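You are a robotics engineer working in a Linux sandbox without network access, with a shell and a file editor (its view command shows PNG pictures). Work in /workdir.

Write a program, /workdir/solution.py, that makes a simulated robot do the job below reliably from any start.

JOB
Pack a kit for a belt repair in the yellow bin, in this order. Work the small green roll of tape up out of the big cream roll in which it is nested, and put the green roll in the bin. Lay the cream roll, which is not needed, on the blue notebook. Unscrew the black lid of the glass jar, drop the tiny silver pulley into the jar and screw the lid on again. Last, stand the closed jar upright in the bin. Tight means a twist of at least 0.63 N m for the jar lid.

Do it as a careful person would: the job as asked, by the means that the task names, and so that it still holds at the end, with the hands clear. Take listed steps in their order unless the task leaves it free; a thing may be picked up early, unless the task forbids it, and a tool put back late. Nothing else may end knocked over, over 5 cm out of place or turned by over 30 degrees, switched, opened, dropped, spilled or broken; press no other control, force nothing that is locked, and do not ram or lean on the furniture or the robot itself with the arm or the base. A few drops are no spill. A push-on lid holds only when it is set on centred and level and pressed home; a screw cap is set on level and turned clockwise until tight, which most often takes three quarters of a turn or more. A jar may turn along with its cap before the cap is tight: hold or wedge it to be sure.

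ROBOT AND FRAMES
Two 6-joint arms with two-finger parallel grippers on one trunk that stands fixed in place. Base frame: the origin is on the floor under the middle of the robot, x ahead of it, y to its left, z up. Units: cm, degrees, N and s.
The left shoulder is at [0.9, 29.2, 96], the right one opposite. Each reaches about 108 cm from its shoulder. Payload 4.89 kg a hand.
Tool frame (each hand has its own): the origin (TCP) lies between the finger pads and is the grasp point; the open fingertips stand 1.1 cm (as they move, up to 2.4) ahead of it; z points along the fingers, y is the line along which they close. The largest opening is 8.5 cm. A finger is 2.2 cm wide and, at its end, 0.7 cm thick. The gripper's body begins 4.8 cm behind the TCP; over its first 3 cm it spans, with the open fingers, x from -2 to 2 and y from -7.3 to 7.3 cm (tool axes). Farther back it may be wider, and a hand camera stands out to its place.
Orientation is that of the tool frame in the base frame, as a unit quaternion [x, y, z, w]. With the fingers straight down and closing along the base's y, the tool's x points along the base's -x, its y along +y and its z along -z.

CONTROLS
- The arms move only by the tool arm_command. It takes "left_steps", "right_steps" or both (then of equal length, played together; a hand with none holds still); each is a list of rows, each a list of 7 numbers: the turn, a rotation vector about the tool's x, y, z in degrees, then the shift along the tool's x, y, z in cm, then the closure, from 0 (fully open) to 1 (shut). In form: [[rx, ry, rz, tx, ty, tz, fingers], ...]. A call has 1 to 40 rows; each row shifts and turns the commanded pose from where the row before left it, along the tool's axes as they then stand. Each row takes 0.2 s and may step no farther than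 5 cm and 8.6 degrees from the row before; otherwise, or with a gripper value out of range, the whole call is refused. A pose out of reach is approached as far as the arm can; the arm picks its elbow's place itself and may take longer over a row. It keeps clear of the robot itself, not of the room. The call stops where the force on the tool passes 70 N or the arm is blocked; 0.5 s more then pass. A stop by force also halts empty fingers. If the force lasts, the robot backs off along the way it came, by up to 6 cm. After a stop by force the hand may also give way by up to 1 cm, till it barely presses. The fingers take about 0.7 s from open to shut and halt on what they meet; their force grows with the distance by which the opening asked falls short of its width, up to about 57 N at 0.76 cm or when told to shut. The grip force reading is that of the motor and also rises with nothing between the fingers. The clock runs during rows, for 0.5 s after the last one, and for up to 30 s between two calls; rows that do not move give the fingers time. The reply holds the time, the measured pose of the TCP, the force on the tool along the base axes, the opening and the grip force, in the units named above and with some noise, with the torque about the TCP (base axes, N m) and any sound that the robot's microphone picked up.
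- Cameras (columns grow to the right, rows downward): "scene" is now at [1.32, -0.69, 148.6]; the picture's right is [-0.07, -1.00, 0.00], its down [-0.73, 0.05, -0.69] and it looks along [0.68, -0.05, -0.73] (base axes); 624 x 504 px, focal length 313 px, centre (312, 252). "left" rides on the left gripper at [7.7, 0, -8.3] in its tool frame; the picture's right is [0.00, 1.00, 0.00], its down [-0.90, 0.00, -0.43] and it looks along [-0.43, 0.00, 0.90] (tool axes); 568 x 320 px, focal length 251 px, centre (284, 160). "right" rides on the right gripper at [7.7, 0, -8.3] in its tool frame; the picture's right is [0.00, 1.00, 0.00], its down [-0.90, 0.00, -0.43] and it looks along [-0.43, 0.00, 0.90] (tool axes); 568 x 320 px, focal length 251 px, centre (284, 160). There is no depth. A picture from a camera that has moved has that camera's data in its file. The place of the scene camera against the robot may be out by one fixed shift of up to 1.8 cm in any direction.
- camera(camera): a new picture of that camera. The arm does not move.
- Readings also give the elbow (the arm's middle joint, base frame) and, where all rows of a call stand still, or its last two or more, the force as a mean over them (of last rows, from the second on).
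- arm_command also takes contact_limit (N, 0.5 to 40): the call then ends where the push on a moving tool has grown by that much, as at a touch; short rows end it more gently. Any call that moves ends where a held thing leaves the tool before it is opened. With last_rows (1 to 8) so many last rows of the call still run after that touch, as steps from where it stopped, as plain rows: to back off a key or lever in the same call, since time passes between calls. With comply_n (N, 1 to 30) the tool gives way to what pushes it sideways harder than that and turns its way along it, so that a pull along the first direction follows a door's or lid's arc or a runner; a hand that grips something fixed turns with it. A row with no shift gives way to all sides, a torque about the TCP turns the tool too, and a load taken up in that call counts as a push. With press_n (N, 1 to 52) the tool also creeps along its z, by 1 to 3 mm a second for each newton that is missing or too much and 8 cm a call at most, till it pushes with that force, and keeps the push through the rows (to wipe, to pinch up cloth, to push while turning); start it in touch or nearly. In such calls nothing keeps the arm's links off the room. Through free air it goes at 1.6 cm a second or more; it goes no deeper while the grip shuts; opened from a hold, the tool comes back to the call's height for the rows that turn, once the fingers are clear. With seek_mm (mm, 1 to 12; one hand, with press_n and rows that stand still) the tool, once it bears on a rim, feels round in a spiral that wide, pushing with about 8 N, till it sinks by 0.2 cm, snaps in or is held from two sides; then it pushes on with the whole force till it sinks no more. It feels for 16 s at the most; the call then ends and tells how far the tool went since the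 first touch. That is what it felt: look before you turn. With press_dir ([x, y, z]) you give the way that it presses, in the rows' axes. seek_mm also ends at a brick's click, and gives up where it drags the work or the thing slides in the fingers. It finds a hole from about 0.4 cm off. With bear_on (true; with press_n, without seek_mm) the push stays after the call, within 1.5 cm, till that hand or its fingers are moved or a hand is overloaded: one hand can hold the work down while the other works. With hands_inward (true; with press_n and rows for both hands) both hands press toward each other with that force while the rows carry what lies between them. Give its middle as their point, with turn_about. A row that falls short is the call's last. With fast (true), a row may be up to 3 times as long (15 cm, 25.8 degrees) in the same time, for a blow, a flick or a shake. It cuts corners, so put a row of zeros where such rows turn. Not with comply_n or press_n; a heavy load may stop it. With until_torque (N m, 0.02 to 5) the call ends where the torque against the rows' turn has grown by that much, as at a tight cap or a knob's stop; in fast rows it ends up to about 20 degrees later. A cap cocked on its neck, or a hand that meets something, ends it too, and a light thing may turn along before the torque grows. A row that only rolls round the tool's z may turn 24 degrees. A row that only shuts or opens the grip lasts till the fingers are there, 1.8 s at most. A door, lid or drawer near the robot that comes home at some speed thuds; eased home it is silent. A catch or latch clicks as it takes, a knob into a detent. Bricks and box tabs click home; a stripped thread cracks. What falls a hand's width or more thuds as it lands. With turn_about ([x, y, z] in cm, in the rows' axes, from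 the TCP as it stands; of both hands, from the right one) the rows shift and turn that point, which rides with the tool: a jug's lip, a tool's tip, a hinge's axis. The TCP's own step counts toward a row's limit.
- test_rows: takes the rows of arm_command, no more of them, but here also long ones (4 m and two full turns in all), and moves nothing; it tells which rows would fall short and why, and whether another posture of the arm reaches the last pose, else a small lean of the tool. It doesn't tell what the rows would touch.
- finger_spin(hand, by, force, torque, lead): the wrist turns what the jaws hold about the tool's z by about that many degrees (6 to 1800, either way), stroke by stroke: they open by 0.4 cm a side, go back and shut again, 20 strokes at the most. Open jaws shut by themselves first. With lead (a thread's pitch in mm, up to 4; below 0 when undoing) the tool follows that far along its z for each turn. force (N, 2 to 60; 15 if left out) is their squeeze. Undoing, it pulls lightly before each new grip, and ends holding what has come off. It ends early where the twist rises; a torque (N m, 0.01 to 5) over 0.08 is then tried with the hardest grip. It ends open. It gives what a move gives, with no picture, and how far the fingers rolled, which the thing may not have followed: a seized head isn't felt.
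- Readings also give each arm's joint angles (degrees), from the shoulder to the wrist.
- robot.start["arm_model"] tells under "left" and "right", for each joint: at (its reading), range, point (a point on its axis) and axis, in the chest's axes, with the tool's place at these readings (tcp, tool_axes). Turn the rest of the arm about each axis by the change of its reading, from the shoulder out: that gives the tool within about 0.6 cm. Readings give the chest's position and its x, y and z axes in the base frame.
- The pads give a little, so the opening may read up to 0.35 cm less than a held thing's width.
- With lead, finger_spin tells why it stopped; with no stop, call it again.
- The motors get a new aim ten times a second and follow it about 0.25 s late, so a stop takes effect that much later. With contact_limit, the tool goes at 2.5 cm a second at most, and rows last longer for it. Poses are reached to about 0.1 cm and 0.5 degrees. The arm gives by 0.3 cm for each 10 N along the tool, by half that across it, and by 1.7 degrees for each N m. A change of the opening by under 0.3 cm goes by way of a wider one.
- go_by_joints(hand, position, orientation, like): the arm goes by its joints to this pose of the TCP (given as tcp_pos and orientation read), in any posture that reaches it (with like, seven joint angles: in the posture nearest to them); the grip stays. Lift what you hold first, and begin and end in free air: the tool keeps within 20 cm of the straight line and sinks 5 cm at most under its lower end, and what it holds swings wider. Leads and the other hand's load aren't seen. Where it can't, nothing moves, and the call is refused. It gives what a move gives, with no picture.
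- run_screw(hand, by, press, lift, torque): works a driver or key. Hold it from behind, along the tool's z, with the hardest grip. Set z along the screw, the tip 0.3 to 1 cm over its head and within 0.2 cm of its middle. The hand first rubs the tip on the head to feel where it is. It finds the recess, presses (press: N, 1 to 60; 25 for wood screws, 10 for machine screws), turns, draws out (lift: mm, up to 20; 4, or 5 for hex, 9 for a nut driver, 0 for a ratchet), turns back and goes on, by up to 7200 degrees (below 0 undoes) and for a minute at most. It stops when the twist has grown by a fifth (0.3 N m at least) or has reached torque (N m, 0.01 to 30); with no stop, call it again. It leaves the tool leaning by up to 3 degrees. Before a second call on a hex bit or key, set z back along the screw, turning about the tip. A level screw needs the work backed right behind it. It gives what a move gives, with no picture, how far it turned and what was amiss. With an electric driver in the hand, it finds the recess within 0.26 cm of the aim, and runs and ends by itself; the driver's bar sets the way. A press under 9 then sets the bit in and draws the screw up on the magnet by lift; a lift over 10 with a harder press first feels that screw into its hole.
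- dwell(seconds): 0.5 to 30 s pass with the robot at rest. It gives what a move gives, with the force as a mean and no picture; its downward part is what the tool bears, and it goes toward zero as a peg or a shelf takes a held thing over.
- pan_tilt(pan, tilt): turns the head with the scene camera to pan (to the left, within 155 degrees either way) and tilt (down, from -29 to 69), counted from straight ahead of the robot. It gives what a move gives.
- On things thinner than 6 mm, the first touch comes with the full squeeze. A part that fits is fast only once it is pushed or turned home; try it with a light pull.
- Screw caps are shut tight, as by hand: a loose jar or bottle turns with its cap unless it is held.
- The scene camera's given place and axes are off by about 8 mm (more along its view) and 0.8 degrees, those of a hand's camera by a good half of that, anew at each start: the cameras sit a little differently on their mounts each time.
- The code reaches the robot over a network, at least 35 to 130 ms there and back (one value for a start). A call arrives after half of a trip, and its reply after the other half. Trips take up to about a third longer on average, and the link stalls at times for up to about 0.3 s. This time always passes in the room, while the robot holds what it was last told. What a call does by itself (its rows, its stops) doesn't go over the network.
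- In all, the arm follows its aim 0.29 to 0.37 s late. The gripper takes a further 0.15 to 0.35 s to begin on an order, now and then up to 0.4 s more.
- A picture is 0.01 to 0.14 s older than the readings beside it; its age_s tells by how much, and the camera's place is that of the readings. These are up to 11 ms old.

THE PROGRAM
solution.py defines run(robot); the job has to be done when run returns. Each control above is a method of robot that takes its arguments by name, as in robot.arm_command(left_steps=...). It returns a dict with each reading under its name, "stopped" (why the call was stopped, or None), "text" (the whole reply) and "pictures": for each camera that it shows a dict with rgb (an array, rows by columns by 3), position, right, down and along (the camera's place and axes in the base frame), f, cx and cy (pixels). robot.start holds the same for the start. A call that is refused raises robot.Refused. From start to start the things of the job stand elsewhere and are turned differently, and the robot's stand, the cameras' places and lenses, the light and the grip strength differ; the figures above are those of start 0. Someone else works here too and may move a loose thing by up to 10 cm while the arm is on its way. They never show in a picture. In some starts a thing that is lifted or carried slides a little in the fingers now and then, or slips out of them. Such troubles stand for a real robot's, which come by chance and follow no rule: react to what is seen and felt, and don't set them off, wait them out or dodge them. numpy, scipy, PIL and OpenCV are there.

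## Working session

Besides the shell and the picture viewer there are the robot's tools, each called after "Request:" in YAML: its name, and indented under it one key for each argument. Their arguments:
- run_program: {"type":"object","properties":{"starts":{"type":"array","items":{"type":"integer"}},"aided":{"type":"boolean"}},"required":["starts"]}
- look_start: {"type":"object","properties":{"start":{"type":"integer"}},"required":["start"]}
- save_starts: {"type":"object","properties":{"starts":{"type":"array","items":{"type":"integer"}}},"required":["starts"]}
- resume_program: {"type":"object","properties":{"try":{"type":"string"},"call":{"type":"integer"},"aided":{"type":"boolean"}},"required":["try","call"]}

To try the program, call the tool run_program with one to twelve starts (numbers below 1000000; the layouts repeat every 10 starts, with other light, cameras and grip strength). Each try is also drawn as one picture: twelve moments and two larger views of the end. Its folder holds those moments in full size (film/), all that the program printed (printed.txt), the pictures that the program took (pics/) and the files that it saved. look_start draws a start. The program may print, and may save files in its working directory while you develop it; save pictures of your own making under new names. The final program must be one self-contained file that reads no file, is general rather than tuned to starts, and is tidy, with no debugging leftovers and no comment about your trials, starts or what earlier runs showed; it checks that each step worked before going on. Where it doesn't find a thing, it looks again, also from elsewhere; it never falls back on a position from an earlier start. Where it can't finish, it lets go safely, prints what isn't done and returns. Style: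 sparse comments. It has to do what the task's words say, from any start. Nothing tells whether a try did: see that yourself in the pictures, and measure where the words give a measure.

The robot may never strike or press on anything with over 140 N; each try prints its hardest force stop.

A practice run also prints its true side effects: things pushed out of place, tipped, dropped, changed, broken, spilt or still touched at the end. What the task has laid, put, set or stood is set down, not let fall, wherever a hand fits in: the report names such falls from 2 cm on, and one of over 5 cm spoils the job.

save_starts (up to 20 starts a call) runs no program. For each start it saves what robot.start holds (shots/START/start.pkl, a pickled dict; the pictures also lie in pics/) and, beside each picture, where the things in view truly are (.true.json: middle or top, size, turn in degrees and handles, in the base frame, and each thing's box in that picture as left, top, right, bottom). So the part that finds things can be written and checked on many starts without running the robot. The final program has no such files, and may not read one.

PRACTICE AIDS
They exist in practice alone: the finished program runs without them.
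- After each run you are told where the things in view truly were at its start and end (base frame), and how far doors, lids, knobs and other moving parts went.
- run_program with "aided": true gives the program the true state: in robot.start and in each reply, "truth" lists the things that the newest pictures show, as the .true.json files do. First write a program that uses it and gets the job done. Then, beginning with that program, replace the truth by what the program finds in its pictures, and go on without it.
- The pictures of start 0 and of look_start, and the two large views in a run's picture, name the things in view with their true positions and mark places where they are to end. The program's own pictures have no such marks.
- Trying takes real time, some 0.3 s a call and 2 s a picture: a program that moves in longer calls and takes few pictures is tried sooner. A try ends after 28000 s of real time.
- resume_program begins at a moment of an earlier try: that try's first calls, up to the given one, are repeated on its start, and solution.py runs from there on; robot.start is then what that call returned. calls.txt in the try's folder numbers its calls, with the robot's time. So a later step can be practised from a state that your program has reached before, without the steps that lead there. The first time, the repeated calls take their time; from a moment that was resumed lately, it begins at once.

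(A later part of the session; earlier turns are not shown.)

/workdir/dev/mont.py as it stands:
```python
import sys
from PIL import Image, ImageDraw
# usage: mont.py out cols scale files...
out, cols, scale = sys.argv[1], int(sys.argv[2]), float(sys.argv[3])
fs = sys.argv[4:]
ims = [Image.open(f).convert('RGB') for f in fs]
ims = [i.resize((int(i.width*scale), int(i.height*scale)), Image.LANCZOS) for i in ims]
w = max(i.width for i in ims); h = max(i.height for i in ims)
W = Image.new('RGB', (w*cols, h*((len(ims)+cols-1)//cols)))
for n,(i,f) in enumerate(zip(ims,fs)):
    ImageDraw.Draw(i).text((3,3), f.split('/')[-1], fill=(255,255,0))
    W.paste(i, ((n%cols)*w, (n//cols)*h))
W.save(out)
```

View /workdir/v/m.png

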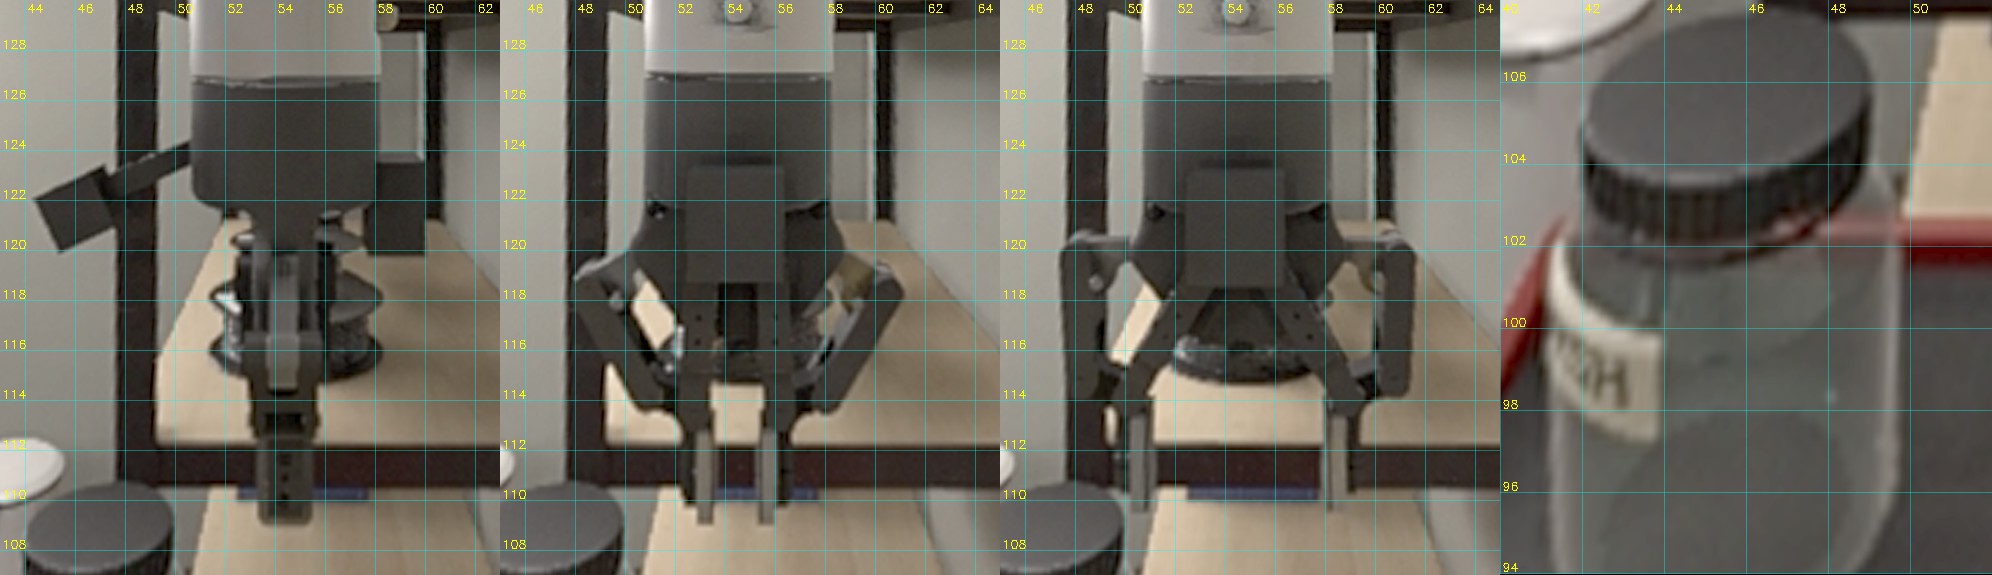

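View /workdir/runs/004_start1/film.png

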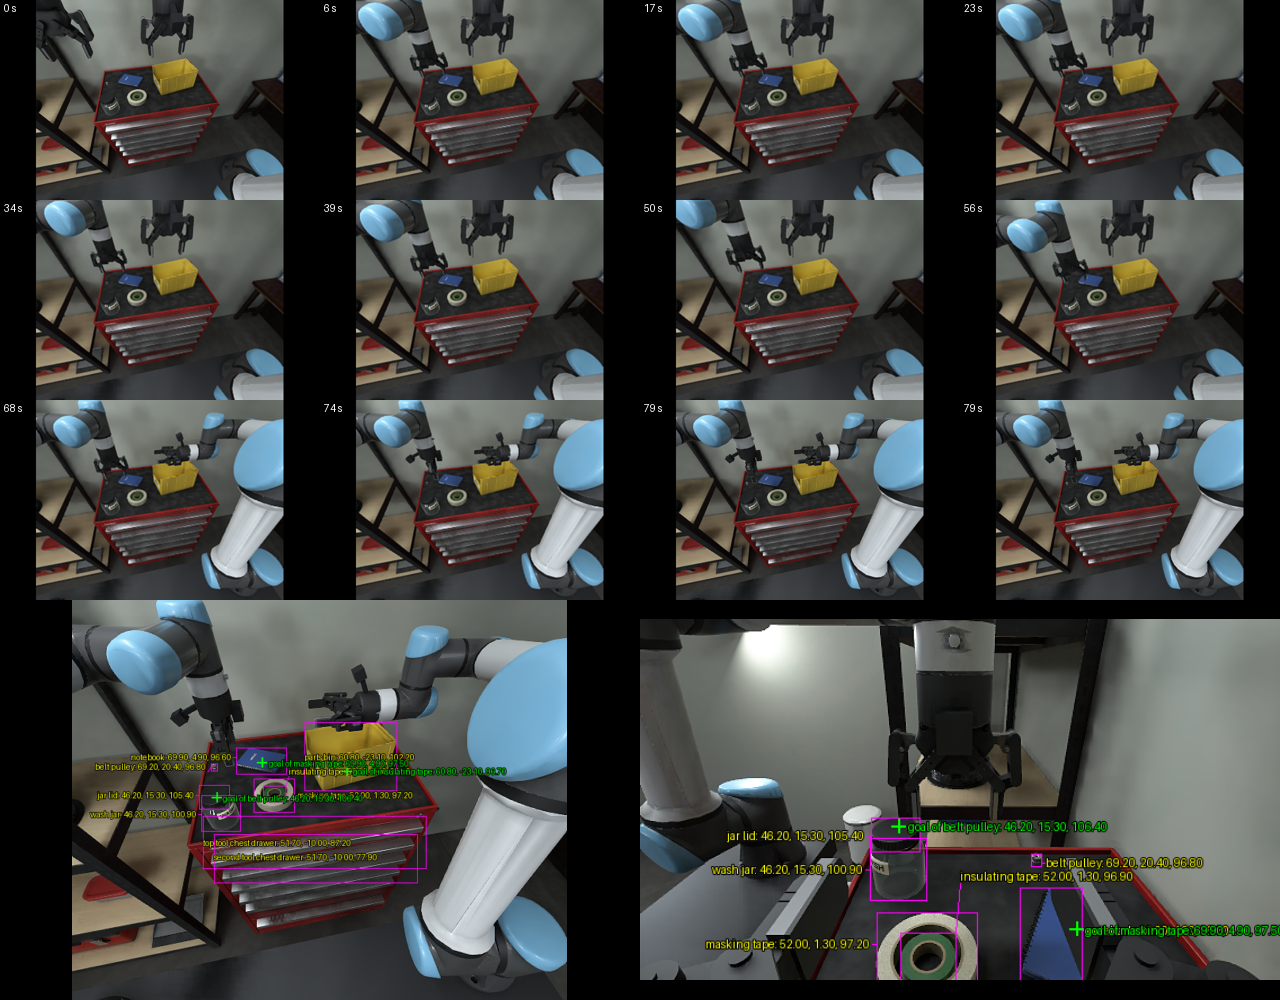

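```bash
cd /workdir/dev && cat > base1.py <<'EOF'
import numpy as np, pickle, time, os
from scipy.spatial.transform import Rotation as Rot
np.set_printoptions(precision=2, suppress=True, linewidth=200)

def attitude(yaw, lean=0.0):
    return (Rot.from_euler('z', yaw, degrees=True).as_matrix() @ np.diag([-1., 1., -1.])
            @ Rot.from_euler('y', lean, degrees=True).as_matrix())
def heading(a): return np.array([np.cos(np.radians(a)), np.sin(np.radians(a)), 0.])
def closure(w): return float(np.clip(1 - w / 8.53, 0, 1))

class Arm:
    def __init__(s, rig, side):
        s.rig, s.side = rig, side
        s.sync(); s.grip = 0. if s.opening>8.3 else (1. if s.read('finger_force')>5 else closure(s.opening))
        y = s.R[:,1]; s.yaw = np.degrees(np.arctan2(-y[0], y[1])); s.lean = np.degrees(np.arctan2(s.R[2,0], -s.R[2,2]))
    def read(s, k): return s.rig.last[s.side+'_'+k]
    @property
    def pos(s): return np.array(s.read('tcp_pos'), float)
    @property
    def axes(s): return Rot.from_quat(s.read('orientation')).as_matrix()
    @property
    def opening(s): return s.read('opening')
    def sync(s): s.p, s.R = s.pos, s.axes
    def log(s, tag):
        print(f"{s.rig.last['clock']:6.1f} {s.side[0]} {tag}: p {s.pos} e {s.pos-s.p} r {Rot.from_matrix(s.R.T@s.axes).as_rotvec(degrees=True)} F {s.read('ft_force')} T {s.read('wrist_torque')} w {s.opening} g {s.read('finger_force')}", s.rig.last['stopped'] or '', {k:v for k,v in s.rig.last.items() if k not in s.rig.keys and 'allow' not in k} or '')
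    def play(s, poses, tag='', **k):
        while poses:
            part, poses = poses[:40], poses[40:]
            rows = []
            for p, R in part:
                rows.append([*map(float, Rot.from_matrix(s.R.T @ R).as_rotvec(degrees=True)), *map(float, s.R.T @ (p - s.p)), s.grip])
                s.p, s.R = p, R
            s.rig.last = s.rig.robot.arm_command(**{s.side+'_steps': rows}, **k)
            s.log(tag)
            if s.rig.last['stopped']:
                s.sync(); return False
        return True
    def go(s, p=None, yaw=None, lean=None, step=3.5, turn=8., tag='go', ease=True, **k):
        p = s.p if p is None else np.array(p, float)
        yaw = s.yaw if yaw is None else yaw; lean = s.lean if lean is None else lean
        n = max(1, np.linalg.norm(p-s.p)/step, np.hypot(yaw-s.yaw, lean-s.lean)/turn)
        w = [1.]*int(np.ceil(n))
        if ease: w = [.4]+w+[.5,.25,.12,.05]
        t = np.cumsum(w)/sum(w)
        poses = [(s.p+(p-s.p)*u, attitude(s.yaw+(yaw-s.yaw)*u, s.lean+(lean-s.lean)*u)) for u in t]
        s.yaw, s.lean = yaw, lean
        return s.play(poses, tag, **k)
    def by(s, d, **k): return s.go(s.p+np.array(d,float), **k)
    def fine(s, p, tol=0.06):
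        for i in range(3):
            e = np.array(p)-s.pos
            if np.linalg.norm(e[:2])<tol: break
            s.play([(s.p+e*.35, s.R),(s.p+e*.7, s.R)], 'fine')
    def fingers(s, w):
        s.grip = closure(w); return s.play([(s.p, s.R)], f'fingers {w}')

class Rig:
    def __init__(s, robot):
        s.robot = robot; s.last = robot.start; s.n = 0
        s.keys = set(['stopped','text','clock','truth','pictures','chest position','chest axes','head pan, tilt','arm_model']+[h+'_'+k for h in ('left','right') for k in ('tcp_pos','orientation','ft_force','wrist_torque','opening','finger_force','joint angles','elbow')])
        s.L, s.Rt = Arm(s,'left'), Arm(s,'right')
        s.T = {t['name']: t for t in robot.start.get('truth',[])}
    def look(s, c, *names):
        r = s.robot.camera(camera=c)
        s.T.update({t['name']: t for t in r.get('truth',[])})
        for t in r.get('truth',[]):
            if any(n in t['name'] for n in names): print('      ', t['name'], t.get('centre'), 'yaw', t.get('yaw'), 'tilt', t.get('tilt'), {k:v for k,v in t.items() if k not in ('name','centre','size','yaw','tilt','foot_top_z')} or '')
        return r['pictures'][c]
    def at(s, n): return np.array(s.T[n]['centre'], float)
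EOF
cat > e3.py <<'EOF'
def run(robot):
    g = Rig(robot); L, R = g.L, g.Rt
    L.go([35,35,130])
    c = g.at('insulating tape')
    R.go([c[0],c[1],112], 0); R.fingers(0)
    R.go([c[0],c[1],102]); R.fine([c[0],c[1],102])
    # inside grip
    R.go([c[0],c[1],98.9], step=.15, ease=False, contact_limit=4, tag='down')
    g.look('right','tape')
    for w in (0.8,1.3,2,3):
        R.fingers(w)
    g.look('right','tape')
    R.by([0,0,3], step=.5); g.look('right','tape')
    R.by([0,0,3], step=.5); g.look('right','tape')
    R.by([0,0,-6], step=.15, ease=False, contact_limit=4, tag='down')
    R.fingers(0); g.look('right','tape')
    # push aside
    R.by([0,-2,0], step=.08, ease=False, contact_limit=1.5, tag='push')
    g.look('right','tape')
    R.by([0,.4,0]); R.by([0,0,3]); g.look('right','tape')
    c = g.at('insulating tape'); m = g.at('masking tape')
    w = 2.9
    R.fingers(w)
    t = np.array([m[0], m[1]+2.68-w/2, 101.5])
    R.go(t); R.fine(t); g.look('right','tape')
    R.go([*R.p[:2],98.9], step=.15, ease=False, contact_limit=4, tag='down')
    g.look('right','tape')
    R.fingers(1.3);g.look('right','tape')
    R.by([0,0,3], step=.5); g.look('right','tape')
    R.go([*R.p[:2],116]); g.look('right','tape')
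    b = g.at('parts bin'); by = g.T['parts bin']['yaw']
    ax = heading(by+90)
    t = b+ax*3
    R.go([t[0],t[1],116], yaw=by+180, lean=10); g.look('right','tape')
    R.go([t[0],t[1],103], step=.4, ease=False, contact_limit=5, tag='down')
    g.look('scene'); g.look('right','tape','bin')
    R.go([t[0],t[1],98.5], step=.15, ease=False, contact_limit=3, tag='down')
    g.look('scene'); g.look('right','tape','bin')
    R.fingers(2.8); R.by([0,0,18]); g.look('right','tape','bin')
EOF
cat base1.py e3.py > ../solution.py
```

```text
(no output)
```

Request:
run_program:
  starts: [1]
  aided: true

```text
start 1: the program ran to its end; ended at 94 s after 49 calls; force stops 0; side effects: none; picture: runs/005_start1/film.png
truly, at the start (base frame, cm): insulating tape middle [52.0, 1.3, 96.9], turned 180.0 degrees; parts bin middle [60.8, -23.1, 102.2], turned -170.0 degrees; masking tape middle [52.0, 1.3, 97.2], turned 180.0 degrees; notebook middle [69.9, 4.9, 96.6], turned -28.0 degrees; wash jar middle [46.2, 15.3, 100.9], turned -47.0 degrees; belt pulley middle [69.2, 20.4, 96.8], turned -27.0 degrees; jar lid middle [46.2, 15.3, 105.4], turned -47.0 degrees
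truly, at the end (base frame, cm): insulating tape middle [52.1, -0.5, 96.9], turned 180.0 degrees; parts bin middle [60.8, -23.1, 102.2], turned -170.0 degrees; masking tape middle [52.1, 0.2, 97.2], turned -180.0 degrees; notebook middle [69.9, 4.9, 96.6], turned -28.0 degrees; wash jar middle [46.2, 15.3, 100.9], turned -47.0 degrees; belt pulley middle [69.2, 20.4, 96.8], turned -27.0 degrees; motor bin top [60.8, -23.1, 96.4], turned -170.0 degrees; jar lid middle [46.2, 15.3, 105.4], turned -47.0 degrees; top tool chest drawer middle [51.7, -10.0, 87.2], slid to 0.0 (shut 0.0, open 37.5); second tool chest drawer middle [51.7, -10.0, 77.9], slid to 0.0 (shut 0.0, open 37.5)
truly, parts that move: top tool chest drawer slides from 0 (shut) to 375 (open) mm: 0 at the start, 0 to 0 on the way, 0 at the end; second tool chest drawer slides from 0 (shut) to 375 (open) mm: 0 at the start, 0 to 0 on the way, 0 at the end; third tool chest drawer slides from 0 (shut) to 375 (open) mm: 0 at the start, 0 to 0 on the way, 0 at the end; fourth tool chest drawer slides from 0 (shut) to 375 (open) mm: 0 at the start, 0 to 0 on the way, 0 at the end
 0.11  0.11] F [-1.1, 0.2, 1.1] T [0.0, -0.01, 0.04] w 1.3 g 0.0  
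       insulating tape [52.1, -0.5, 96.9] yaw 180.0 tilt 0 
       masking tape [52.1, 0.2, 97.2] yaw -180.0 tilt 0 
  71.3 r go: p [ 52.12   1.73 115.93] e [-0.06  0.05 -0.07] r [-0.11  0.11  0.11] F [-0.1, -0.4, 0.6] T [0.0, -0.04, -0.01] w 1.3 g 0.1  
       insulating tape [52.1, -0.5, 96.9] yaw 180.0 tilt 0 
       masking tape [52.1, 0.2, 97.2] yaw -180.0 tilt 0 
  75.0 r go: p [ 61.15 -26.07 116.08] e [-0.17 -0.02  0.08] r [ 0.18 -0.31  0.12] F [0.2, 0.0, 1.2] T [0.03, -0.03, 0.03] w 1.3 g 0.1  
       insulating tape [52.1, -0.5, 96.9] yaw 180.0 tilt 0 
       masking tape [52.1, 0.2, 97.2] yaw -180.0 tilt 0 
  82.5 r down: p [ 61.38 -26.04 103.  ] e [0.06 0.01 0.  ] r [ 0.18 -0.31  0.12] F [-0.3, -0.1, -0.1] T [-0.01, -0.02, -0.02] w 1.3 g 0.1  
       insulating tape [52.1, -0.5, 96.9] yaw 180.0 tilt 0 
       parts bin [60.8, -23.1, 102.2] yaw -170.0 tilt 0 {'handles': [[58.8, -11.9, 102.5]]}
       masking tape [52.1, 0.2, 97.2] yaw -180.0 tilt 0 
       motor bin None yaw -170.0 tilt None {'top': [60.8, -23.1, 96.4]}
  89.3 r down: p [ 61.43 -26.08  98.97] e [ 0.11 -0.03  0.47] r [ 0.19 -0.31  0.  ] F [0.2, -1.2, 0.3] T [0.04, -0.01, 0.0] w 1.3 g 0.0 stopped in row 29 (right hand): the force on the tool changed by as much as was asked; the commanded pose now lies on the row's line, as far along as the tool got {'stopped in row 29 (right hand)': "the force on the tool changed by as much as was asked; the commanded pose now lies on the row's line, as far along as the tool got"}
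       insulating tape [52.1, -0.5, 96.9] yaw 180.0 tilt 0 
       parts bin [60.8, -23.1, 102.2] yaw -170.0 tilt 0 {'handles': [[58.8, -11.9, 102.5]]}
       masking tape [52.1, 0.2, 97.2] yaw -180.0 tilt 0 
       motor bin None yaw -170.0 tilt None {'top': [60.8, -23.1, 96.4]}
  90.9 r fingers 2.8: p [ 61.43 -26.08  98.97] e [0. 0. 0.] r [-0.01  0.    0.11] F [0.0, 0.5, 0.0] T [0.01, -0.02, 0.02] w 2.81 g 0.1  {'left_mean force': [0.09, -0.18, -0.09], 'right_mean force': [0.17, 0.13, 0.03]}
  93.9 r go: p [ 61.54 -25.95 116.95] e [ 0.11  0.13 -0.02] r [ 0.03  0.26 -0.02] F [-0.1, -0.1, 0.8] T [0.02, -0.02, 0.02] w 2.81 g 0.0  
       insulating tape [52.1, -0.5, 96.9] yaw 180.0 tilt 0 
       parts bin [60.8, -23.1, 102.2] yaw -170.0 tilt 0 {'handles': [[58.8, -11.8, 102.5]]}
       masking tape [52.1, 0.2, 97.2] yaw -180.0 tilt 0 
       motor bin None yaw -170.0 tilt None {'top': [60.8, -23.1, 96.4]}
```

```bash
cd /workdir/runs/005_start1; cut -c1-170 printed.txt | grep -v masking | head -48; cd pics;  python3 /workdir/dev/mont.py /workdir/v/m.png 4 0.8 $(ls *right.png | tail -n +2) $(ls *scene.png | tail -1)
```

```text
   3.0 l go: p [ 34.94  34.98 130.06] e [-0.06 -0.02  0.06] r [0. 0. 0.] F [0.3, -0.5, -0.4] T [-0.03, 0.04, -0.03] w 8.51 g 0.1  
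   6.4 r go: p [ 51.99   1.22 111.97] e [-0.01 -0.08 -0.03] r [0. 0. 0.] F [-0.5, -1.0, -0.3] T [0.0, 0.01, -0.01] w 8.51 g 0.1  
   8.4 r fingers 0: p [ 51.98   1.21 111.98] e [-0.02 -0.09 -0.02] r [0. 0. 0.] F [-0.4, -0.1, -0.9] T [0.0, -0.01, 0.01] w 0.0 g 34.9  {'left_mean force': [0.36, 0.0, 0.
  10.8 r go: p [ 51.92   1.23 101.99] e [-0.08 -0.07 -0.01] r [0.   0.   0.11] F [0.0, 0.4, -0.3] T [-0.02, -0.02, 0.0] w 0.0 g 34.7  
  11.9 r fine: p [ 52.02   1.31 101.96] e [-0.04 -0.04 -0.05] r [0. 0. 0.] F [0.1, -0.7, -0.4] T [0.01, 0.0, 0.02] w 0.0 g 34.6  
  16.9 r down: p [52.08  1.21 98.85] e [ 0.08 -0.09 -0.05] r [0.   0.   0.11] F [0.2, -0.1, -0.1] T [-0.01, -0.03, -0.02] w 0.0 g 35.0  
       insulating tape [52.0, 1.3, 96.9] yaw 180.0 tilt 0 
  18.4 r fingers 0.8: p [52.07  1.22 98.88] e [ 0.07 -0.08 -0.02] r [0. 0. 0.] F [0.5, 0.9, 0.5] T [0.03, -0.02, -0.01] w 0.75 g 0.0  {'left_mean force': [0.02, -0.03, -0
  19.8 r fingers 1.3: p [52.08  1.18 98.91] e [ 0.08 -0.12  0.01] r [0. 0. 0.] F [-0.3, -0.6, 1.0] T [-0.01, 0.02, 0.02] w 1.24 g 0.0  {'left_mean force': [-0.28, 0.32, -
  21.2 r fingers 2: p [52.09  1.18 98.91] e [ 0.09 -0.12  0.01] r [0.   0.   0.11] F [-0.3, -0.2, 2.0] T [0.01, 0.01, -0.03] w 2.0 g 0.1  {'left_mean force': [0.03, 0.01,
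  26.9 r fingers 3: p [52.07  1.21 98.84] e [ 0.07 -0.09 -0.06] r [0.   0.11 0.11] F [0.3, 0.2, 1.3] T [0.01, 0.02, 0.01] w 3.17 g 0.1  {'left_mean force': [0.03, 0.04, 0
       insulating tape [52.1, 1.2, 97.0] yaw 180.0 tilt 1 
  30.0 r go: p [ 52.06   1.37 101.8 ] e [ 0.06  0.07 -0.1 ] r [0.   0.11 0.  ] F [-0.6, 0.5, -0.3] T [-0.01, -0.03, 0.01] w 3.17 g 0.0  
       insulating tape [52.1, 1.4, 99.9] yaw 180.0 tilt 1 
  33.1 r go: p [ 52.05   1.32 104.8 ] e [ 0.05  0.02 -0.1 ] r [0.   0.11 0.  ] F [-0.3, 0.0, -1.0] T [-0.01, 0.0, 0.0] w 3.2 g 0.0  
       insulating tape [52.1, 1.3, 102.9] yaw 180.0 tilt 1 
  42.0 r down: p [52.1   1.37 98.92] e [0.1  0.07 0.02] r [0.   0.11 0.11] F [-0.2, 0.6, -1.0] T [-0.01, -0.01, -0.04] w 3.2 g 0.1  
  43.6 r fingers 0: p [52.1   1.37 98.91] e [0.1  0.07 0.01] r [0.   0.11 0.11] F [0.7, 0.3, 1.1] T [0.0, -0.04, 0.03] w 0.0 g 35.8  {'left_mean force': [0.04, 0.08, 0.1]
       insulating tape [52.1, 1.4, 96.9] yaw 180.0 tilt 0 
  49.5 r push: p [52.08 -0.69 98.73] e [ 0.08  0.01 -0.17] r [-0.11  0.11  0.11] F [0.4, 0.8, -0.1] T [0.0, 0.01, -0.05] w 0.0 g 36.3  
       insulating tape [52.1, -0.3, 96.9] yaw -180.0 tilt 0 
  51.7 r go: p [51.98 -0.2  98.82] e [-0.02  0.1  -0.08] r [0.   0.11 0.  ] F [0.2, -0.3, -0.2] T [0.02, 0.0, -0.02] w 0.0 g 36.1  
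  53.6 r go: p [ 52.04  -0.28 101.71] e [ 0.04  0.02 -0.19] r [0.   0.11 0.11] F [0.4, -0.2, -0.4] T [-0.02, 0.0, -0.01] w 0.0 g 36.2  
       insulating tape [52.1, -0.3, 96.9] yaw -180.0 tilt 0 
  55.3 r fingers 2.9: p [ 52.04  -0.28 101.71] e [ 0.04  0.02 -0.19] r [0.   0.11 0.11] F [-0.2, 0.6, 0.4] T [0.01, -0.02, 0.0] w 2.9 g 0.1  {'left_mean force': [0.08, 0.
  57.3 r go: p [ 52.13   1.82 101.36] e [ 0.03  0.09 -0.14] r [0.   0.11 0.  ] F [0.9, 0.6, -0.4] T [0.0, -0.01, -0.02] w 2.9 g 0.0  
  58.5 r fine: p [ 52.19   1.68 101.55] e [ 0.11  0.01 -0.05] r [-0.11  0.11  0.11] F [1.0, 0.1, 0.0] T [0.0, 0.0, -0.02] w 2.9 g 0.0  
  59.7 r fine: p [ 52.07   1.82 101.53] e [ 0.05  0.12 -0.03] r [0.   0.11 0.11] F [0.5, -0.2, 0.0] T [-0.01, -0.01, -0.02] w 2.9 g 0.1  
  60.9 r fine: p [ 52.13   1.71 101.52] e [ 0.09  0.07 -0.02] r [0.   0.11 0.11] F [-0.1, -0.1, -0.5] T [0.01, -0.02, -0.04] w 2.9 g 0.0  
       insulating tape [52.1, -0.3, 96.9] yaw -180.0 tilt 0 
  64.0 r down: p [ 52.18   1.68 100.24] e [0.14 0.04 1.34] r [-0.11  0.11  0.11] F [-0.2, -0.1, 0.6] T [-0.06, 0.02, -0.02] w 2.9 g 0.0 stopped in row 12 (right hand): th
       insulating tape [52.1, -0.3, 96.9] yaw -180.0 tilt 0 
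  65.5 r fingers 1.3: p [ 52.06   1.7  100.32] e [-0.12  0.02  0.08] r [ 0.    0.   -0.11] F [-0.3, 0.2, 3.1] T [0.02, 0.01, -0.04] w 1.3 g 0.1  {'left_mean force': [-0.2
       insulating tape [52.1, -0.5, 96.9] yaw 180.0 tilt 0 
  68.6 r go: p [ 52.16   1.69 103.21] e [-0.02  0.01 -0.03] r [-0.11  0.11  0.11] F [-1.1, 0.2, 1.1] T [0.0, -0.01, 0.04] w 1.3 g 0.0  
       insulating tape [52.1, -0.5, 96.9] yaw 180.0 tilt 0 
  71.3 r go: p [ 52.12   1.73 115.93] e [-0.06  0.05 -0.07] r [-0.11  0.11  0.11] F [-0.1, -0.4, 0.6] T [0.0, -0.04, -0.01] w 1.3 g 0.1  
       insulating tape [52.1, -0.5, 96.9] yaw 180.0 tilt 0 
  75.0 r go: p [ 61.15 -26.07 116.08] e [-0.17 -0.02  0.08] r [ 0.18 -0.31  0.12] F [0.2, 0.0, 1.2] T [0.03, -0.03, 0.03] w 1.3 g 0.1  
       insulating tape [52.1, -0.5, 96.9] yaw 180.0 tilt 0 
  82.5 r down: p [ 61.38 -26.04 103.  ] e [0.06 0.01 0.  ] r [ 0.18 -0.31  0.12] F [-0.3, -0.1, -0.1] T [-0.01, -0.02, -0.02] w 1.3 g 0.1  
       insulating tape [52.1, -0.5, 96.9] yaw 180.0 tilt 0 
       parts bin [60.8, -23.1, 102.2] yaw -170.0 tilt 0 {'handles': [[58.8, -11.9, 102.5]]}
       motor bin None yaw -170.0 tilt None {'top': [60.8, -23.1, 96.4]}
  89.3 r down: p [ 61.43 -26.08  98.97] e [ 0.11 -0.03  0.47] r [ 0.19 -0.31  0.  ] F [0.2, -1.2, 0.3] T [0.04, -0.01, 0.0] w 1.3 g 0.0 stopped in row 29 (right hand): th
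       insulating tape [52.1, -0.5, 96.9] yaw 180.0 tilt 0 
       parts bin [60.8, -23.1, 102.2] yaw -170.0 tilt 0 {'handles': [[58.8, -11.9, 102.5]]}
       motor bin None yaw -170.0 tilt None {'top': [60.8, -23.1, 96.4]}
```

View /workdir/v/m.png

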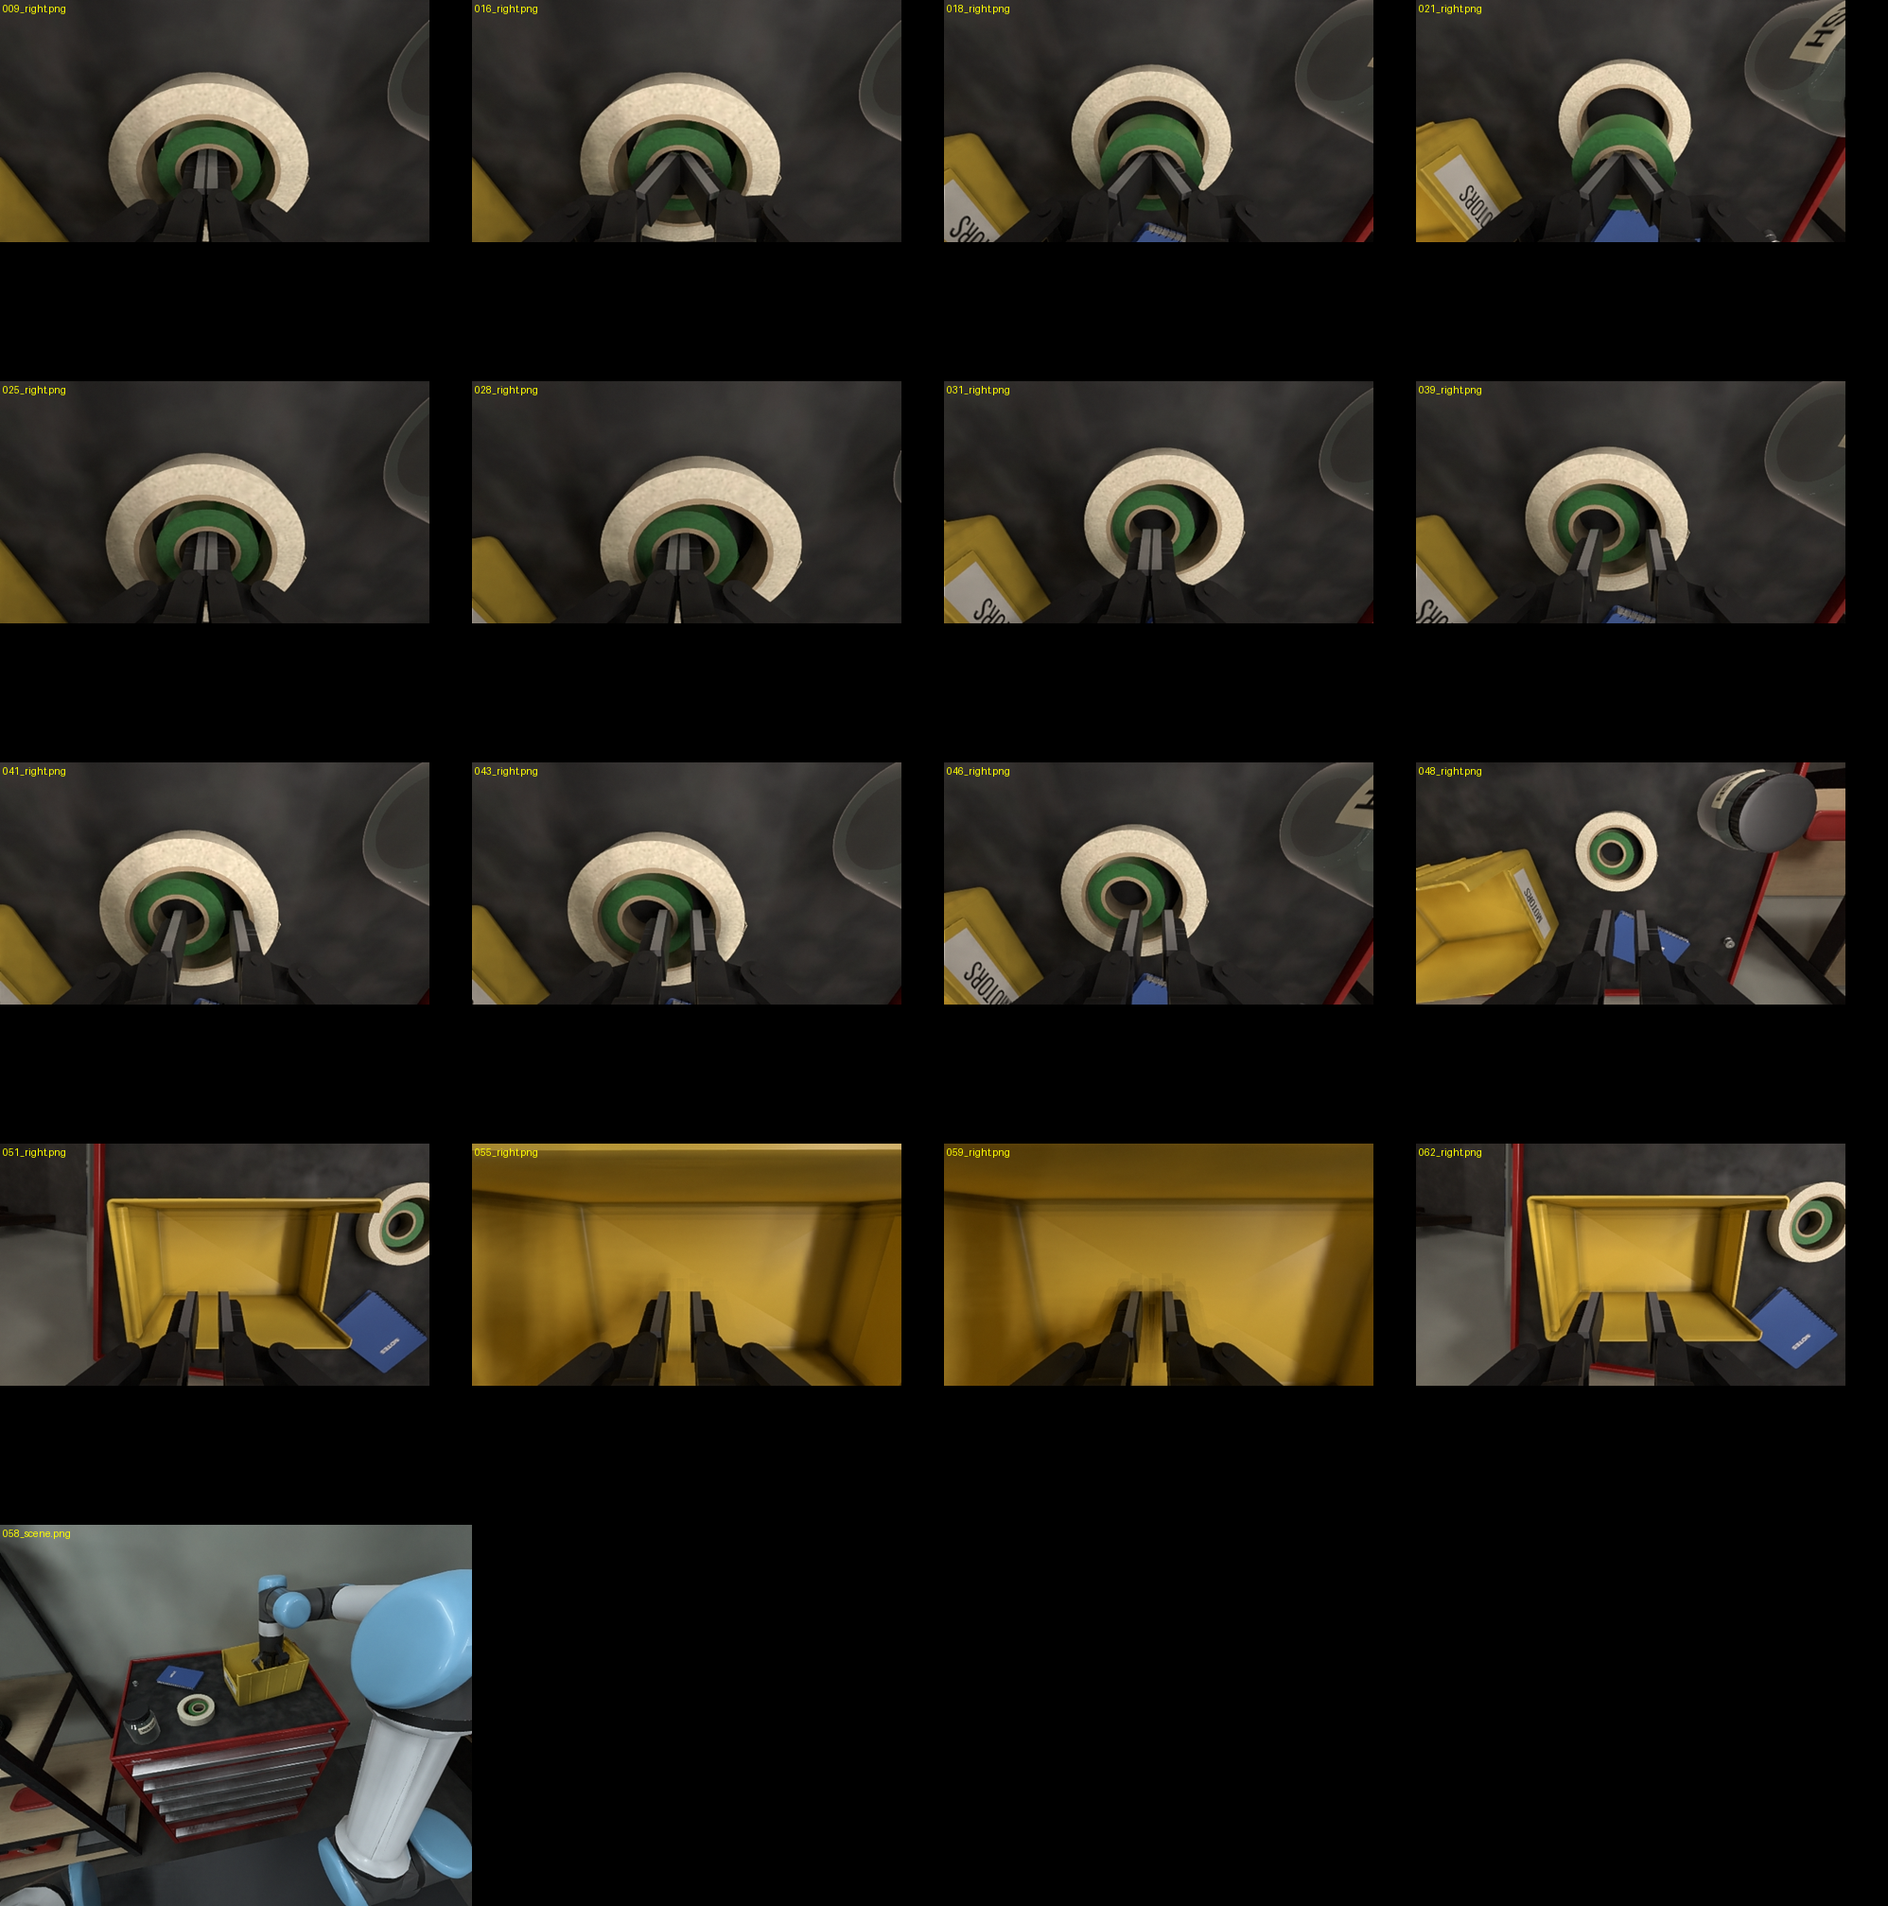

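```bash
cd /workdir/dev && sed -i "s/s.rig.last\['stopped'\] or '', {k:v for k,v in s.rig.last.items() if k not in s.rig.keys and 'allow' not in k} or '')/(s.rig.last['stopped'] or '')[:110], {k:v for k,v in s.rig.last.items() if k not in s.rig.keys and 'allow' not in k and 'stopped' not in k and 'mean' not in k} or '')/" base1.py && cat > e4.py <<'EOF'
def run(robot):
    g = Rig(robot); L, R = g.L, g.Rt
    L.go([35,35,130])
    c = g.at('insulating tape')
    R.go([c[0],c[1],112], 0); R.fingers(0)
    for z,w in ((98.9,1.3),(98.9,1.8),(99.6,1.8),(99.6,2.3),(98.9,2.3)):
        c = g.at('insulating tape')
        R.go([c[0],c[1],101.5])
        R.go([c[0],c[1],z], step=.15, ease=False, contact_limit=4, tag='down')
        R.fingers(w)
        R.by([0,0,1.0], step=.5)
        R.play([(R.p+[0,0,d],R.R) for d in (2.5,0,2.5,0,2.5)], 'shake')
        g.look('right','insul')
        R.go([c[0],c[1],z], step=.3, ease=False, contact_limit=4, tag='down')
        R.fingers(0); R.by([0,0,3]); g.look('right','insul')
    c = g.at('insulating tape')
    R.go([c[0],c[1],98.9], step=.15, ease=False, contact_limit=4, tag='down')
    R.fingers(1.8)
    R.by([0,0,3.3], step=.5); R.by([-6,-9,0], step=1); R.by([0,0,-3.3], step=.3, ease=False, contact_limit=4)
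    R.fingers(0); R.by([0,0,6]); g.look('right','tape')
    c = g.at('insulating tape')
    R.fingers(3.0)
    R.go([c[0],c[1]-2.0,102]); R.go([c[0],c[1]-2.0,98.7], step=.2, ease=False, contact_limit=4, tag='down')
    R.fingers(0); g.look('right','tape')
    R.by([0,0,2], step=.5); g.look('right','insul')
    R.go([*R.p[:2],114]); g.look('right','insul')
    b = g.at('parts bin'); by = g.T['parts bin']['yaw']
    ax = heading(by+90)
    t = b+ax*3
    R.go([t[0],t[1],114], yaw=by+180, lean=8); g.look('right','insul')
    R.go([t[0],t[1],101], step=.4, ease=False, contact_limit=5, tag='down')
    R.go([t[0],t[1],98.5], step=.12, ease=False, contact_limit=3, tag='down')
    g.look('right','insul','parts')
    R.fingers(2.8); R.by([0,0,18]); g.look('right','insul','parts')
    m = g.at('masking tape'); n = g.at('notebook')
    R.go([m[0],m[1]-4.65,117], yaw=0, lean=0); R.fingers(4); R.go([m[0],m[1]-4.65,102])
    R.go([m[0],m[1]-4.65,98.7], step=.3, ease=False, contact_limit=4, tag='down')
    R.fingers(0); R.by([0,0,4], step=.7); g.look('right','mask')
    R.go([n[0],n[1]-4.65,102.7], step=2); g.look('right','mask')
    R.go([n[0],n[1]-4.65,99], step=.12, ease=False, contact_limit=3, tag='down')
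    R.fingers(3); R.by([0,0,14]); g.look('right','mask','note')
    R.fingers(8.53)
    R.go([35,-30,128], yaw=0)
EOF
cat base1.py e4.py > ../solution.py
```

```text
(no output)
```

Request:
run_program:
  starts: [1]
  aided: true

```text
start 1: the program ran to its end; ended at 191 s after 93 calls; force stops 0; side effects: none; picture: runs/006_start1/film.png
truly, at the start (base frame, cm): insulating tape middle [52.0, 1.3, 96.9], turned 180.0 degrees; parts bin middle [60.8, -23.1, 102.2], turned -170.0 degrees; masking tape middle [52.0, 1.3, 97.2], turned 180.0 degrees; notebook middle [69.9, 4.9, 96.6], turned -28.0 degrees; wash jar middle [46.2, 15.3, 100.9], turned -47.0 degrees; belt pulley middle [69.2, 20.4, 96.8], turned -27.0 degrees; jar lid middle [46.2, 15.3, 105.4], turned -47.0 degrees
truly, at the end (base frame, cm): insulating tape middle [60.4, -24.1, 97.3], turned -166.0 degrees; parts bin middle [60.8, -23.1, 102.2], turned -170.0 degrees; masking tape middle [69.9, 4.9, 98.4], turned 180.0 degrees; notebook middle [69.9, 4.9, 96.6], turned -28.0 degrees; wash jar middle [46.2, 15.3, 100.9], turned -47.0 degrees; belt pulley middle [69.2, 20.4, 96.8], turned -27.0 degrees; jar lid middle [46.2, 15.3, 105.4], turned -47.0 degrees
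truly, parts that move: top tool chest drawer slides from 0 (shut) to 375 (open) mm: 0 at the start, 0 to 0 on the way, 0 at the end; second tool chest drawer slides from 0 (shut) to 375 (open) mm: 0 at the start, 0 to 0 on the way, 0 at the end; third tool chest drawer slides from 0 (shut) to 375 (open) mm: 0 at the start, 0 to 0 on the way, 0 at the end; fourth tool chest drawer slides from 0 (shut) to 375 (open) mm: 0 at the start, 0 to 0 on the way, 0 at the end
60.8, -23.1, 102.2] yaw -170.0 tilt 0 {'handles': [[58.8, -11.9, 102.5]]}
 153.3 r fingers 2.8: p [ 61.04 -26.17  99.95] e [0.   0.01 0.  ] r [0.45 0.15 0.03] F [-0.7, 0.0, 0.3] T [-0.03, -0.01, 0.0] w 2.79 g 0.0  
 156.3 r go: p [ 61.17 -25.88 117.94] e [ 0.13  0.3  -0.01] r [0.18 0.42 0.12] F [0.2, 0.8, -0.1] T [0.03, 0.01, -0.02] w 2.79 g 0.2  
       insulating tape [60.4, -24.1, 97.3] yaw -166.0 tilt 0 
       parts bin [60.8, -23.1, 102.2] yaw -170.0 tilt 0 {'handles': [[58.8, -11.9, 102.5]]}
 159.8 r go: p [ 52.01  -3.17 116.85] e [ 0.01  0.18 -0.15] r [0.46 0.46 0.  ] F [-0.4, -0.2, -0.7] T [0.01, 0.02, 0.03] w 2.79 g 0.0  
 161.2 r fingers 4: p [ 52.01  -3.17 116.85] e [ 0.01  0.18 -0.15] r [0.34 0.46 0.  ] F [0.1, 1.1, -0.6] T [-0.01, 0.03, -0.01] w 4.0 g 0.0  
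 163.9 r go: p [ 51.94  -3.35 102.06] e [-0.06  0.    0.06] r [0.23 0.23 0.  ] F [0.6, -0.7, -0.2] T [0.01, -0.02, -0.02] w 4.0 g 0.1  
 166.9 r down: p [52.04 -3.34 98.6 ] e [ 0.04  0.01 -0.1 ] r [0.23 0.11 0.  ] F [0.6, 0.8, 0.2] T [0.02, -0.04, 0.0] w 4.0 g 0.1  
 168.5 r fingers 0: p [52.04 -3.34 98.61] e [ 0.04  0.01 -0.09] r [ 0.11  0.11 -0.11] F [-0.9, 0.2, 0.8] T [-0.08, 0.0, 0.0] w 1.96 g 43.9  
 171.5 r go: p [ 52.04  -3.28 102.67] e [ 0.04  0.07 -0.03] r [0.23 0.23 0.  ] F [-0.8, -0.7, -0.7] T [-0.07, 0.02, -0.02] w 1.96 g 44.6  
       masking tape [52.0, 1.3, 101.3] yaw 180.0 tilt 0 
 175.4 r go: p [ 69.93   0.49 102.59] e [ 0.03  0.24 -0.11] r [0.23 0.11 0.  ] F [-0.3, -1.3, -1.2] T [-0.05, -0.03, 0.01] w 1.96 g 45.0  
       masking tape [69.9, 5.1, 100.6] yaw 180.0 tilt 1 
 180.4 r down: p [ 69.93   0.41 100.43] e [0.03 0.16 1.43] r [-0.11  0.23 -0.23] F [-0.1, 0.1, -0.5] T [0.0, -0.02, -0.02] w 1.96 g 44.9 stopped in row 22 (right hand): the force on the tool changed by as much as was asked; the commanded pose now  
 181.8 r fingers 3: p [ 69.9    0.32 100.4 ] e [-0.03 -0.09 -0.03] r [0.46 0.   0.  ] F [0.3, 0.1, -0.3] T [0.0, -0.03, 0.0] w 2.98 g 0.0  
 184.4 r go: p [ 69.79   0.54 114.39] e [-0.14  0.13 -0.04] r [ 0.46 -0.11  0.23] F [-0.1, 0.7, 0.3] T [0.01, 0.01, -0.02] w 2.98 g 0.0  
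       masking tape [69.9, 4.9, 98.4] yaw 180.0 tilt 0 
       notebook [69.9, 4.9, 96.6] yaw -28.0 tilt 0 
 186.1 r fingers 8.53: p [ 69.81   0.52 114.39] e [-0.12  0.11 -0.04] r [0.46 0.   0.23] F [0.0, 0.9, 0.2] T [-0.01, 0.01, -0.02] w 8.47 g 0.2  
 190.7 r go: p [ 34.94 -29.64 128.16] e [-0.06  0.36  0.16] r [ 0.46 -0.11  0.23] F [-1.1, 0.5, -0.4] T [0.0, -0.01, 0.03] w 8.47 g 0.0
```

```bash
cd /workdir/runs/006_start1; grep -v -E "masking|parts" printed.txt | sed -E 's/ e \[[^]]*\] r \[[^]]*\]//; s/ T \[[^]]*\]//' | cut -c1-120 | grep -v -E " go:|fingers 0:.*w 0" | head -52; cd pics; F=($(ls *right.png | tail -n +2)); python3 /workdir/dev/mont.py /workdir/v/m.png 4 0.6 ${F[0]} ${F[2]} ${F[4]} ${F[6]} ${F[8]} ${F[11]} ${F[15]} ${F[18]}
```

```text
  15.3 r down: p [52.04  1.37 98.93] F [-0.2, 0.7, 0.4] w 0.0 g 36.0  
  16.9 r fingers 1.3: p [52.04  1.38 98.98] F [0.5, 0.3, 1.5] w 1.29 g 0.1  
  20.8 r shake: p [ 51.88   1.27 102.33] F [-0.8, 0.0, -0.5] w 1.3 g 0.0  
       insulating tape [51.9, 1.3, 100.3] yaw -180.0 tilt 0 
  24.1 r down: p [51.93  1.33 98.96] F [0.0, -0.6, 0.3] w 1.29 g 0.1  
       insulating tape [51.9, 1.3, 96.9] yaw -180.0 tilt 0 
  34.6 r down: p [51.9   1.31 99.06] F [0.2, 0.5, 0.5] w 0.01 g 35.8  
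  36.2 r fingers 1.8: p [51.9   1.32 99.11] F [0.0, -0.2, 1.9] w 1.82 g 0.0  
  40.2 r shake: p [ 51.77   1.29 102.69] F [-0.2, -0.5, -0.1] w 1.82 g 0.0  
       insulating tape [51.8, 1.3, 100.5] yaw -180.0 tilt 0 
  43.5 r down: p [51.95  1.33 99.1 ] F [0.5, -0.1, -0.3] w 1.82 g 0.1  
       insulating tape [52.0, 1.3, 96.9] yaw -180.0 tilt 0 
  52.5 r down: p [52.01  1.2  99.78] F [0.2, -0.2, -0.6] w 0.01 g 36.3  
  53.9 r fingers 1.8: p [52.01  1.21 99.77] F [-0.6, -0.2, 1.0] w 1.8 g 0.1  
  57.9 r shake: p [ 51.99   1.19 103.1 ] F [-0.2, 0.2, 0.1] w 1.76 g 0.1  
       insulating tape [52.0, 1.2, 100.3] yaw 180.0 tilt 0 
  61.2 r down: p [52.01  1.27 99.79] F [-0.4, -0.3, 0.0] w 1.76 g 0.1  
       insulating tape [52.0, 1.3, 96.9] yaw 180.0 tilt 0 
  70.0 r down: p [52.13  1.16 99.73] F [0.9, -0.7, 0.3] w 0.03 g 36.0  
  71.4 r fingers 2.3: p [52.13  1.16 99.71] F [-0.1, -0.3, -0.4] w 2.35 g 0.2  
  75.3 r shake: p [ 51.92   1.25 103.12] F [0.0, -0.1, -0.6] w 2.35 g 0.1  
       insulating tape [51.9, 1.2, 100.4] yaw 179.0 tilt 0 
  78.7 r down: p [52.    1.23 99.8 ] F [0.5, 0.3, -0.3] w 2.35 g 0.0  
       insulating tape [52.0, 1.2, 96.9] yaw 179.0 tilt 0 
  88.8 r down: p [51.97  1.16 99.09] F [-0.6, -0.4, -0.6] w 0.01 g 34.0  
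  90.4 r fingers 2.3: p [51.97  1.17 99.11] F [0.2, 0.2, 0.7] w 2.39 g 0.0  
  94.5 r shake: p [ 52.06   1.39 102.65] F [-0.1, 0.1, -0.7] w 2.39 g 0.0  
       insulating tape [52.1, 1.4, 100.5] yaw 180.0 tilt 0 
  97.8 r down: p [52.04  1.21 99.1 ] F [-0.1, -1.4, 1.3] w 2.39 g 0.0  
       insulating tape [52.1, 1.2, 96.9] yaw 180.0 tilt 0 
 106.9 r down: p [52.06  1.22 99.23] F [-0.9, 0.5, 0.0] w 0.02 g 36.3  
 108.5 r fingers 1.8: p [52.02  1.14 99.27] F [0.2, -0.8, 1.2] w 1.85 g 0.0  
       insulating tape [46.1, -7.8, 96.9] yaw 180.0 tilt 0 
 124.0 r fingers 3.0: p [ 46.04  -7.87 105.29] F [-0.3, -0.6, -0.2] w 3.02 g 0.1  
 130.3 r down: p [46.02 -9.78 99.17] F [0.6, 0.2, 0.8] w 3.02 g 0.0  
 131.7 r fingers 0: p [46.02 -9.79 99.18] F [-0.6, -0.3, 0.5] w 1.69 g 45.6  
       insulating tape [46.0, -7.5, 97.0] yaw -179.0 tilt 0 
       insulating tape [45.8, -7.5, 99.0] yaw -179.0 tilt 0 
       insulating tape [45.9, -7.5, 112.2] yaw -179.0 tilt 0 
       insulating tape [60.6, -23.8, 112.3] yaw -169.0 tilt 8 
 147.9 r down: p [ 61.01 -26.2  101.49] F [0.5, -0.2, -1.1] w 1.69 g 44.3  
 151.8 r down: p [ 61.04 -26.18  99.95] F [-0.2, -1.3, -0.6] w 1.69 g 44.8 stopped in row 16 (right hand): the force on 
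       insulating tape [60.3, -24.0, 97.8] yaw -169.0 tilt 8 
 153.3 r fingers 2.8: p [ 61.04 -26.17  99.95] F [-0.7, 0.0, 0.3] w 2.79 g 0.0  
       insulating tape [60.4, -24.1, 97.3] yaw -166.0 tilt 0 
 161.2 r fingers 4: p [ 52.01  -3.17 116.85] F [0.1, 1.1, -0.6] w 4.0 g 0.0  
 166.9 r down: p [52.04 -3.34 98.6 ] F [0.6, 0.8, 0.2] w 4.0 g 0.1  
 168.5 r fingers 0: p [52.04 -3.34 98.61] F [-0.9, 0.2, 0.8] w 1.96 g 43.9  
 180.4 r down: p [ 69.93   0.41 100.43] F [-0.1, 0.1, -0.5] w 1.96 g 44.9 stopped in row 22 (right hand): the force on t
 181.8 r fingers 3: p [ 69.9    0.32 100.4 ] F [0.3, 0.1, -0.3] w 2.98 g 0.0  
       notebook [69.9, 4.9, 96.6] yaw -28.0 tilt 0 
 186.1 r fingers 8.53: p [ 69.81   0.52 114.39] F [0.0, 0.9, 0.2] w 8.47 g 0.2  
```

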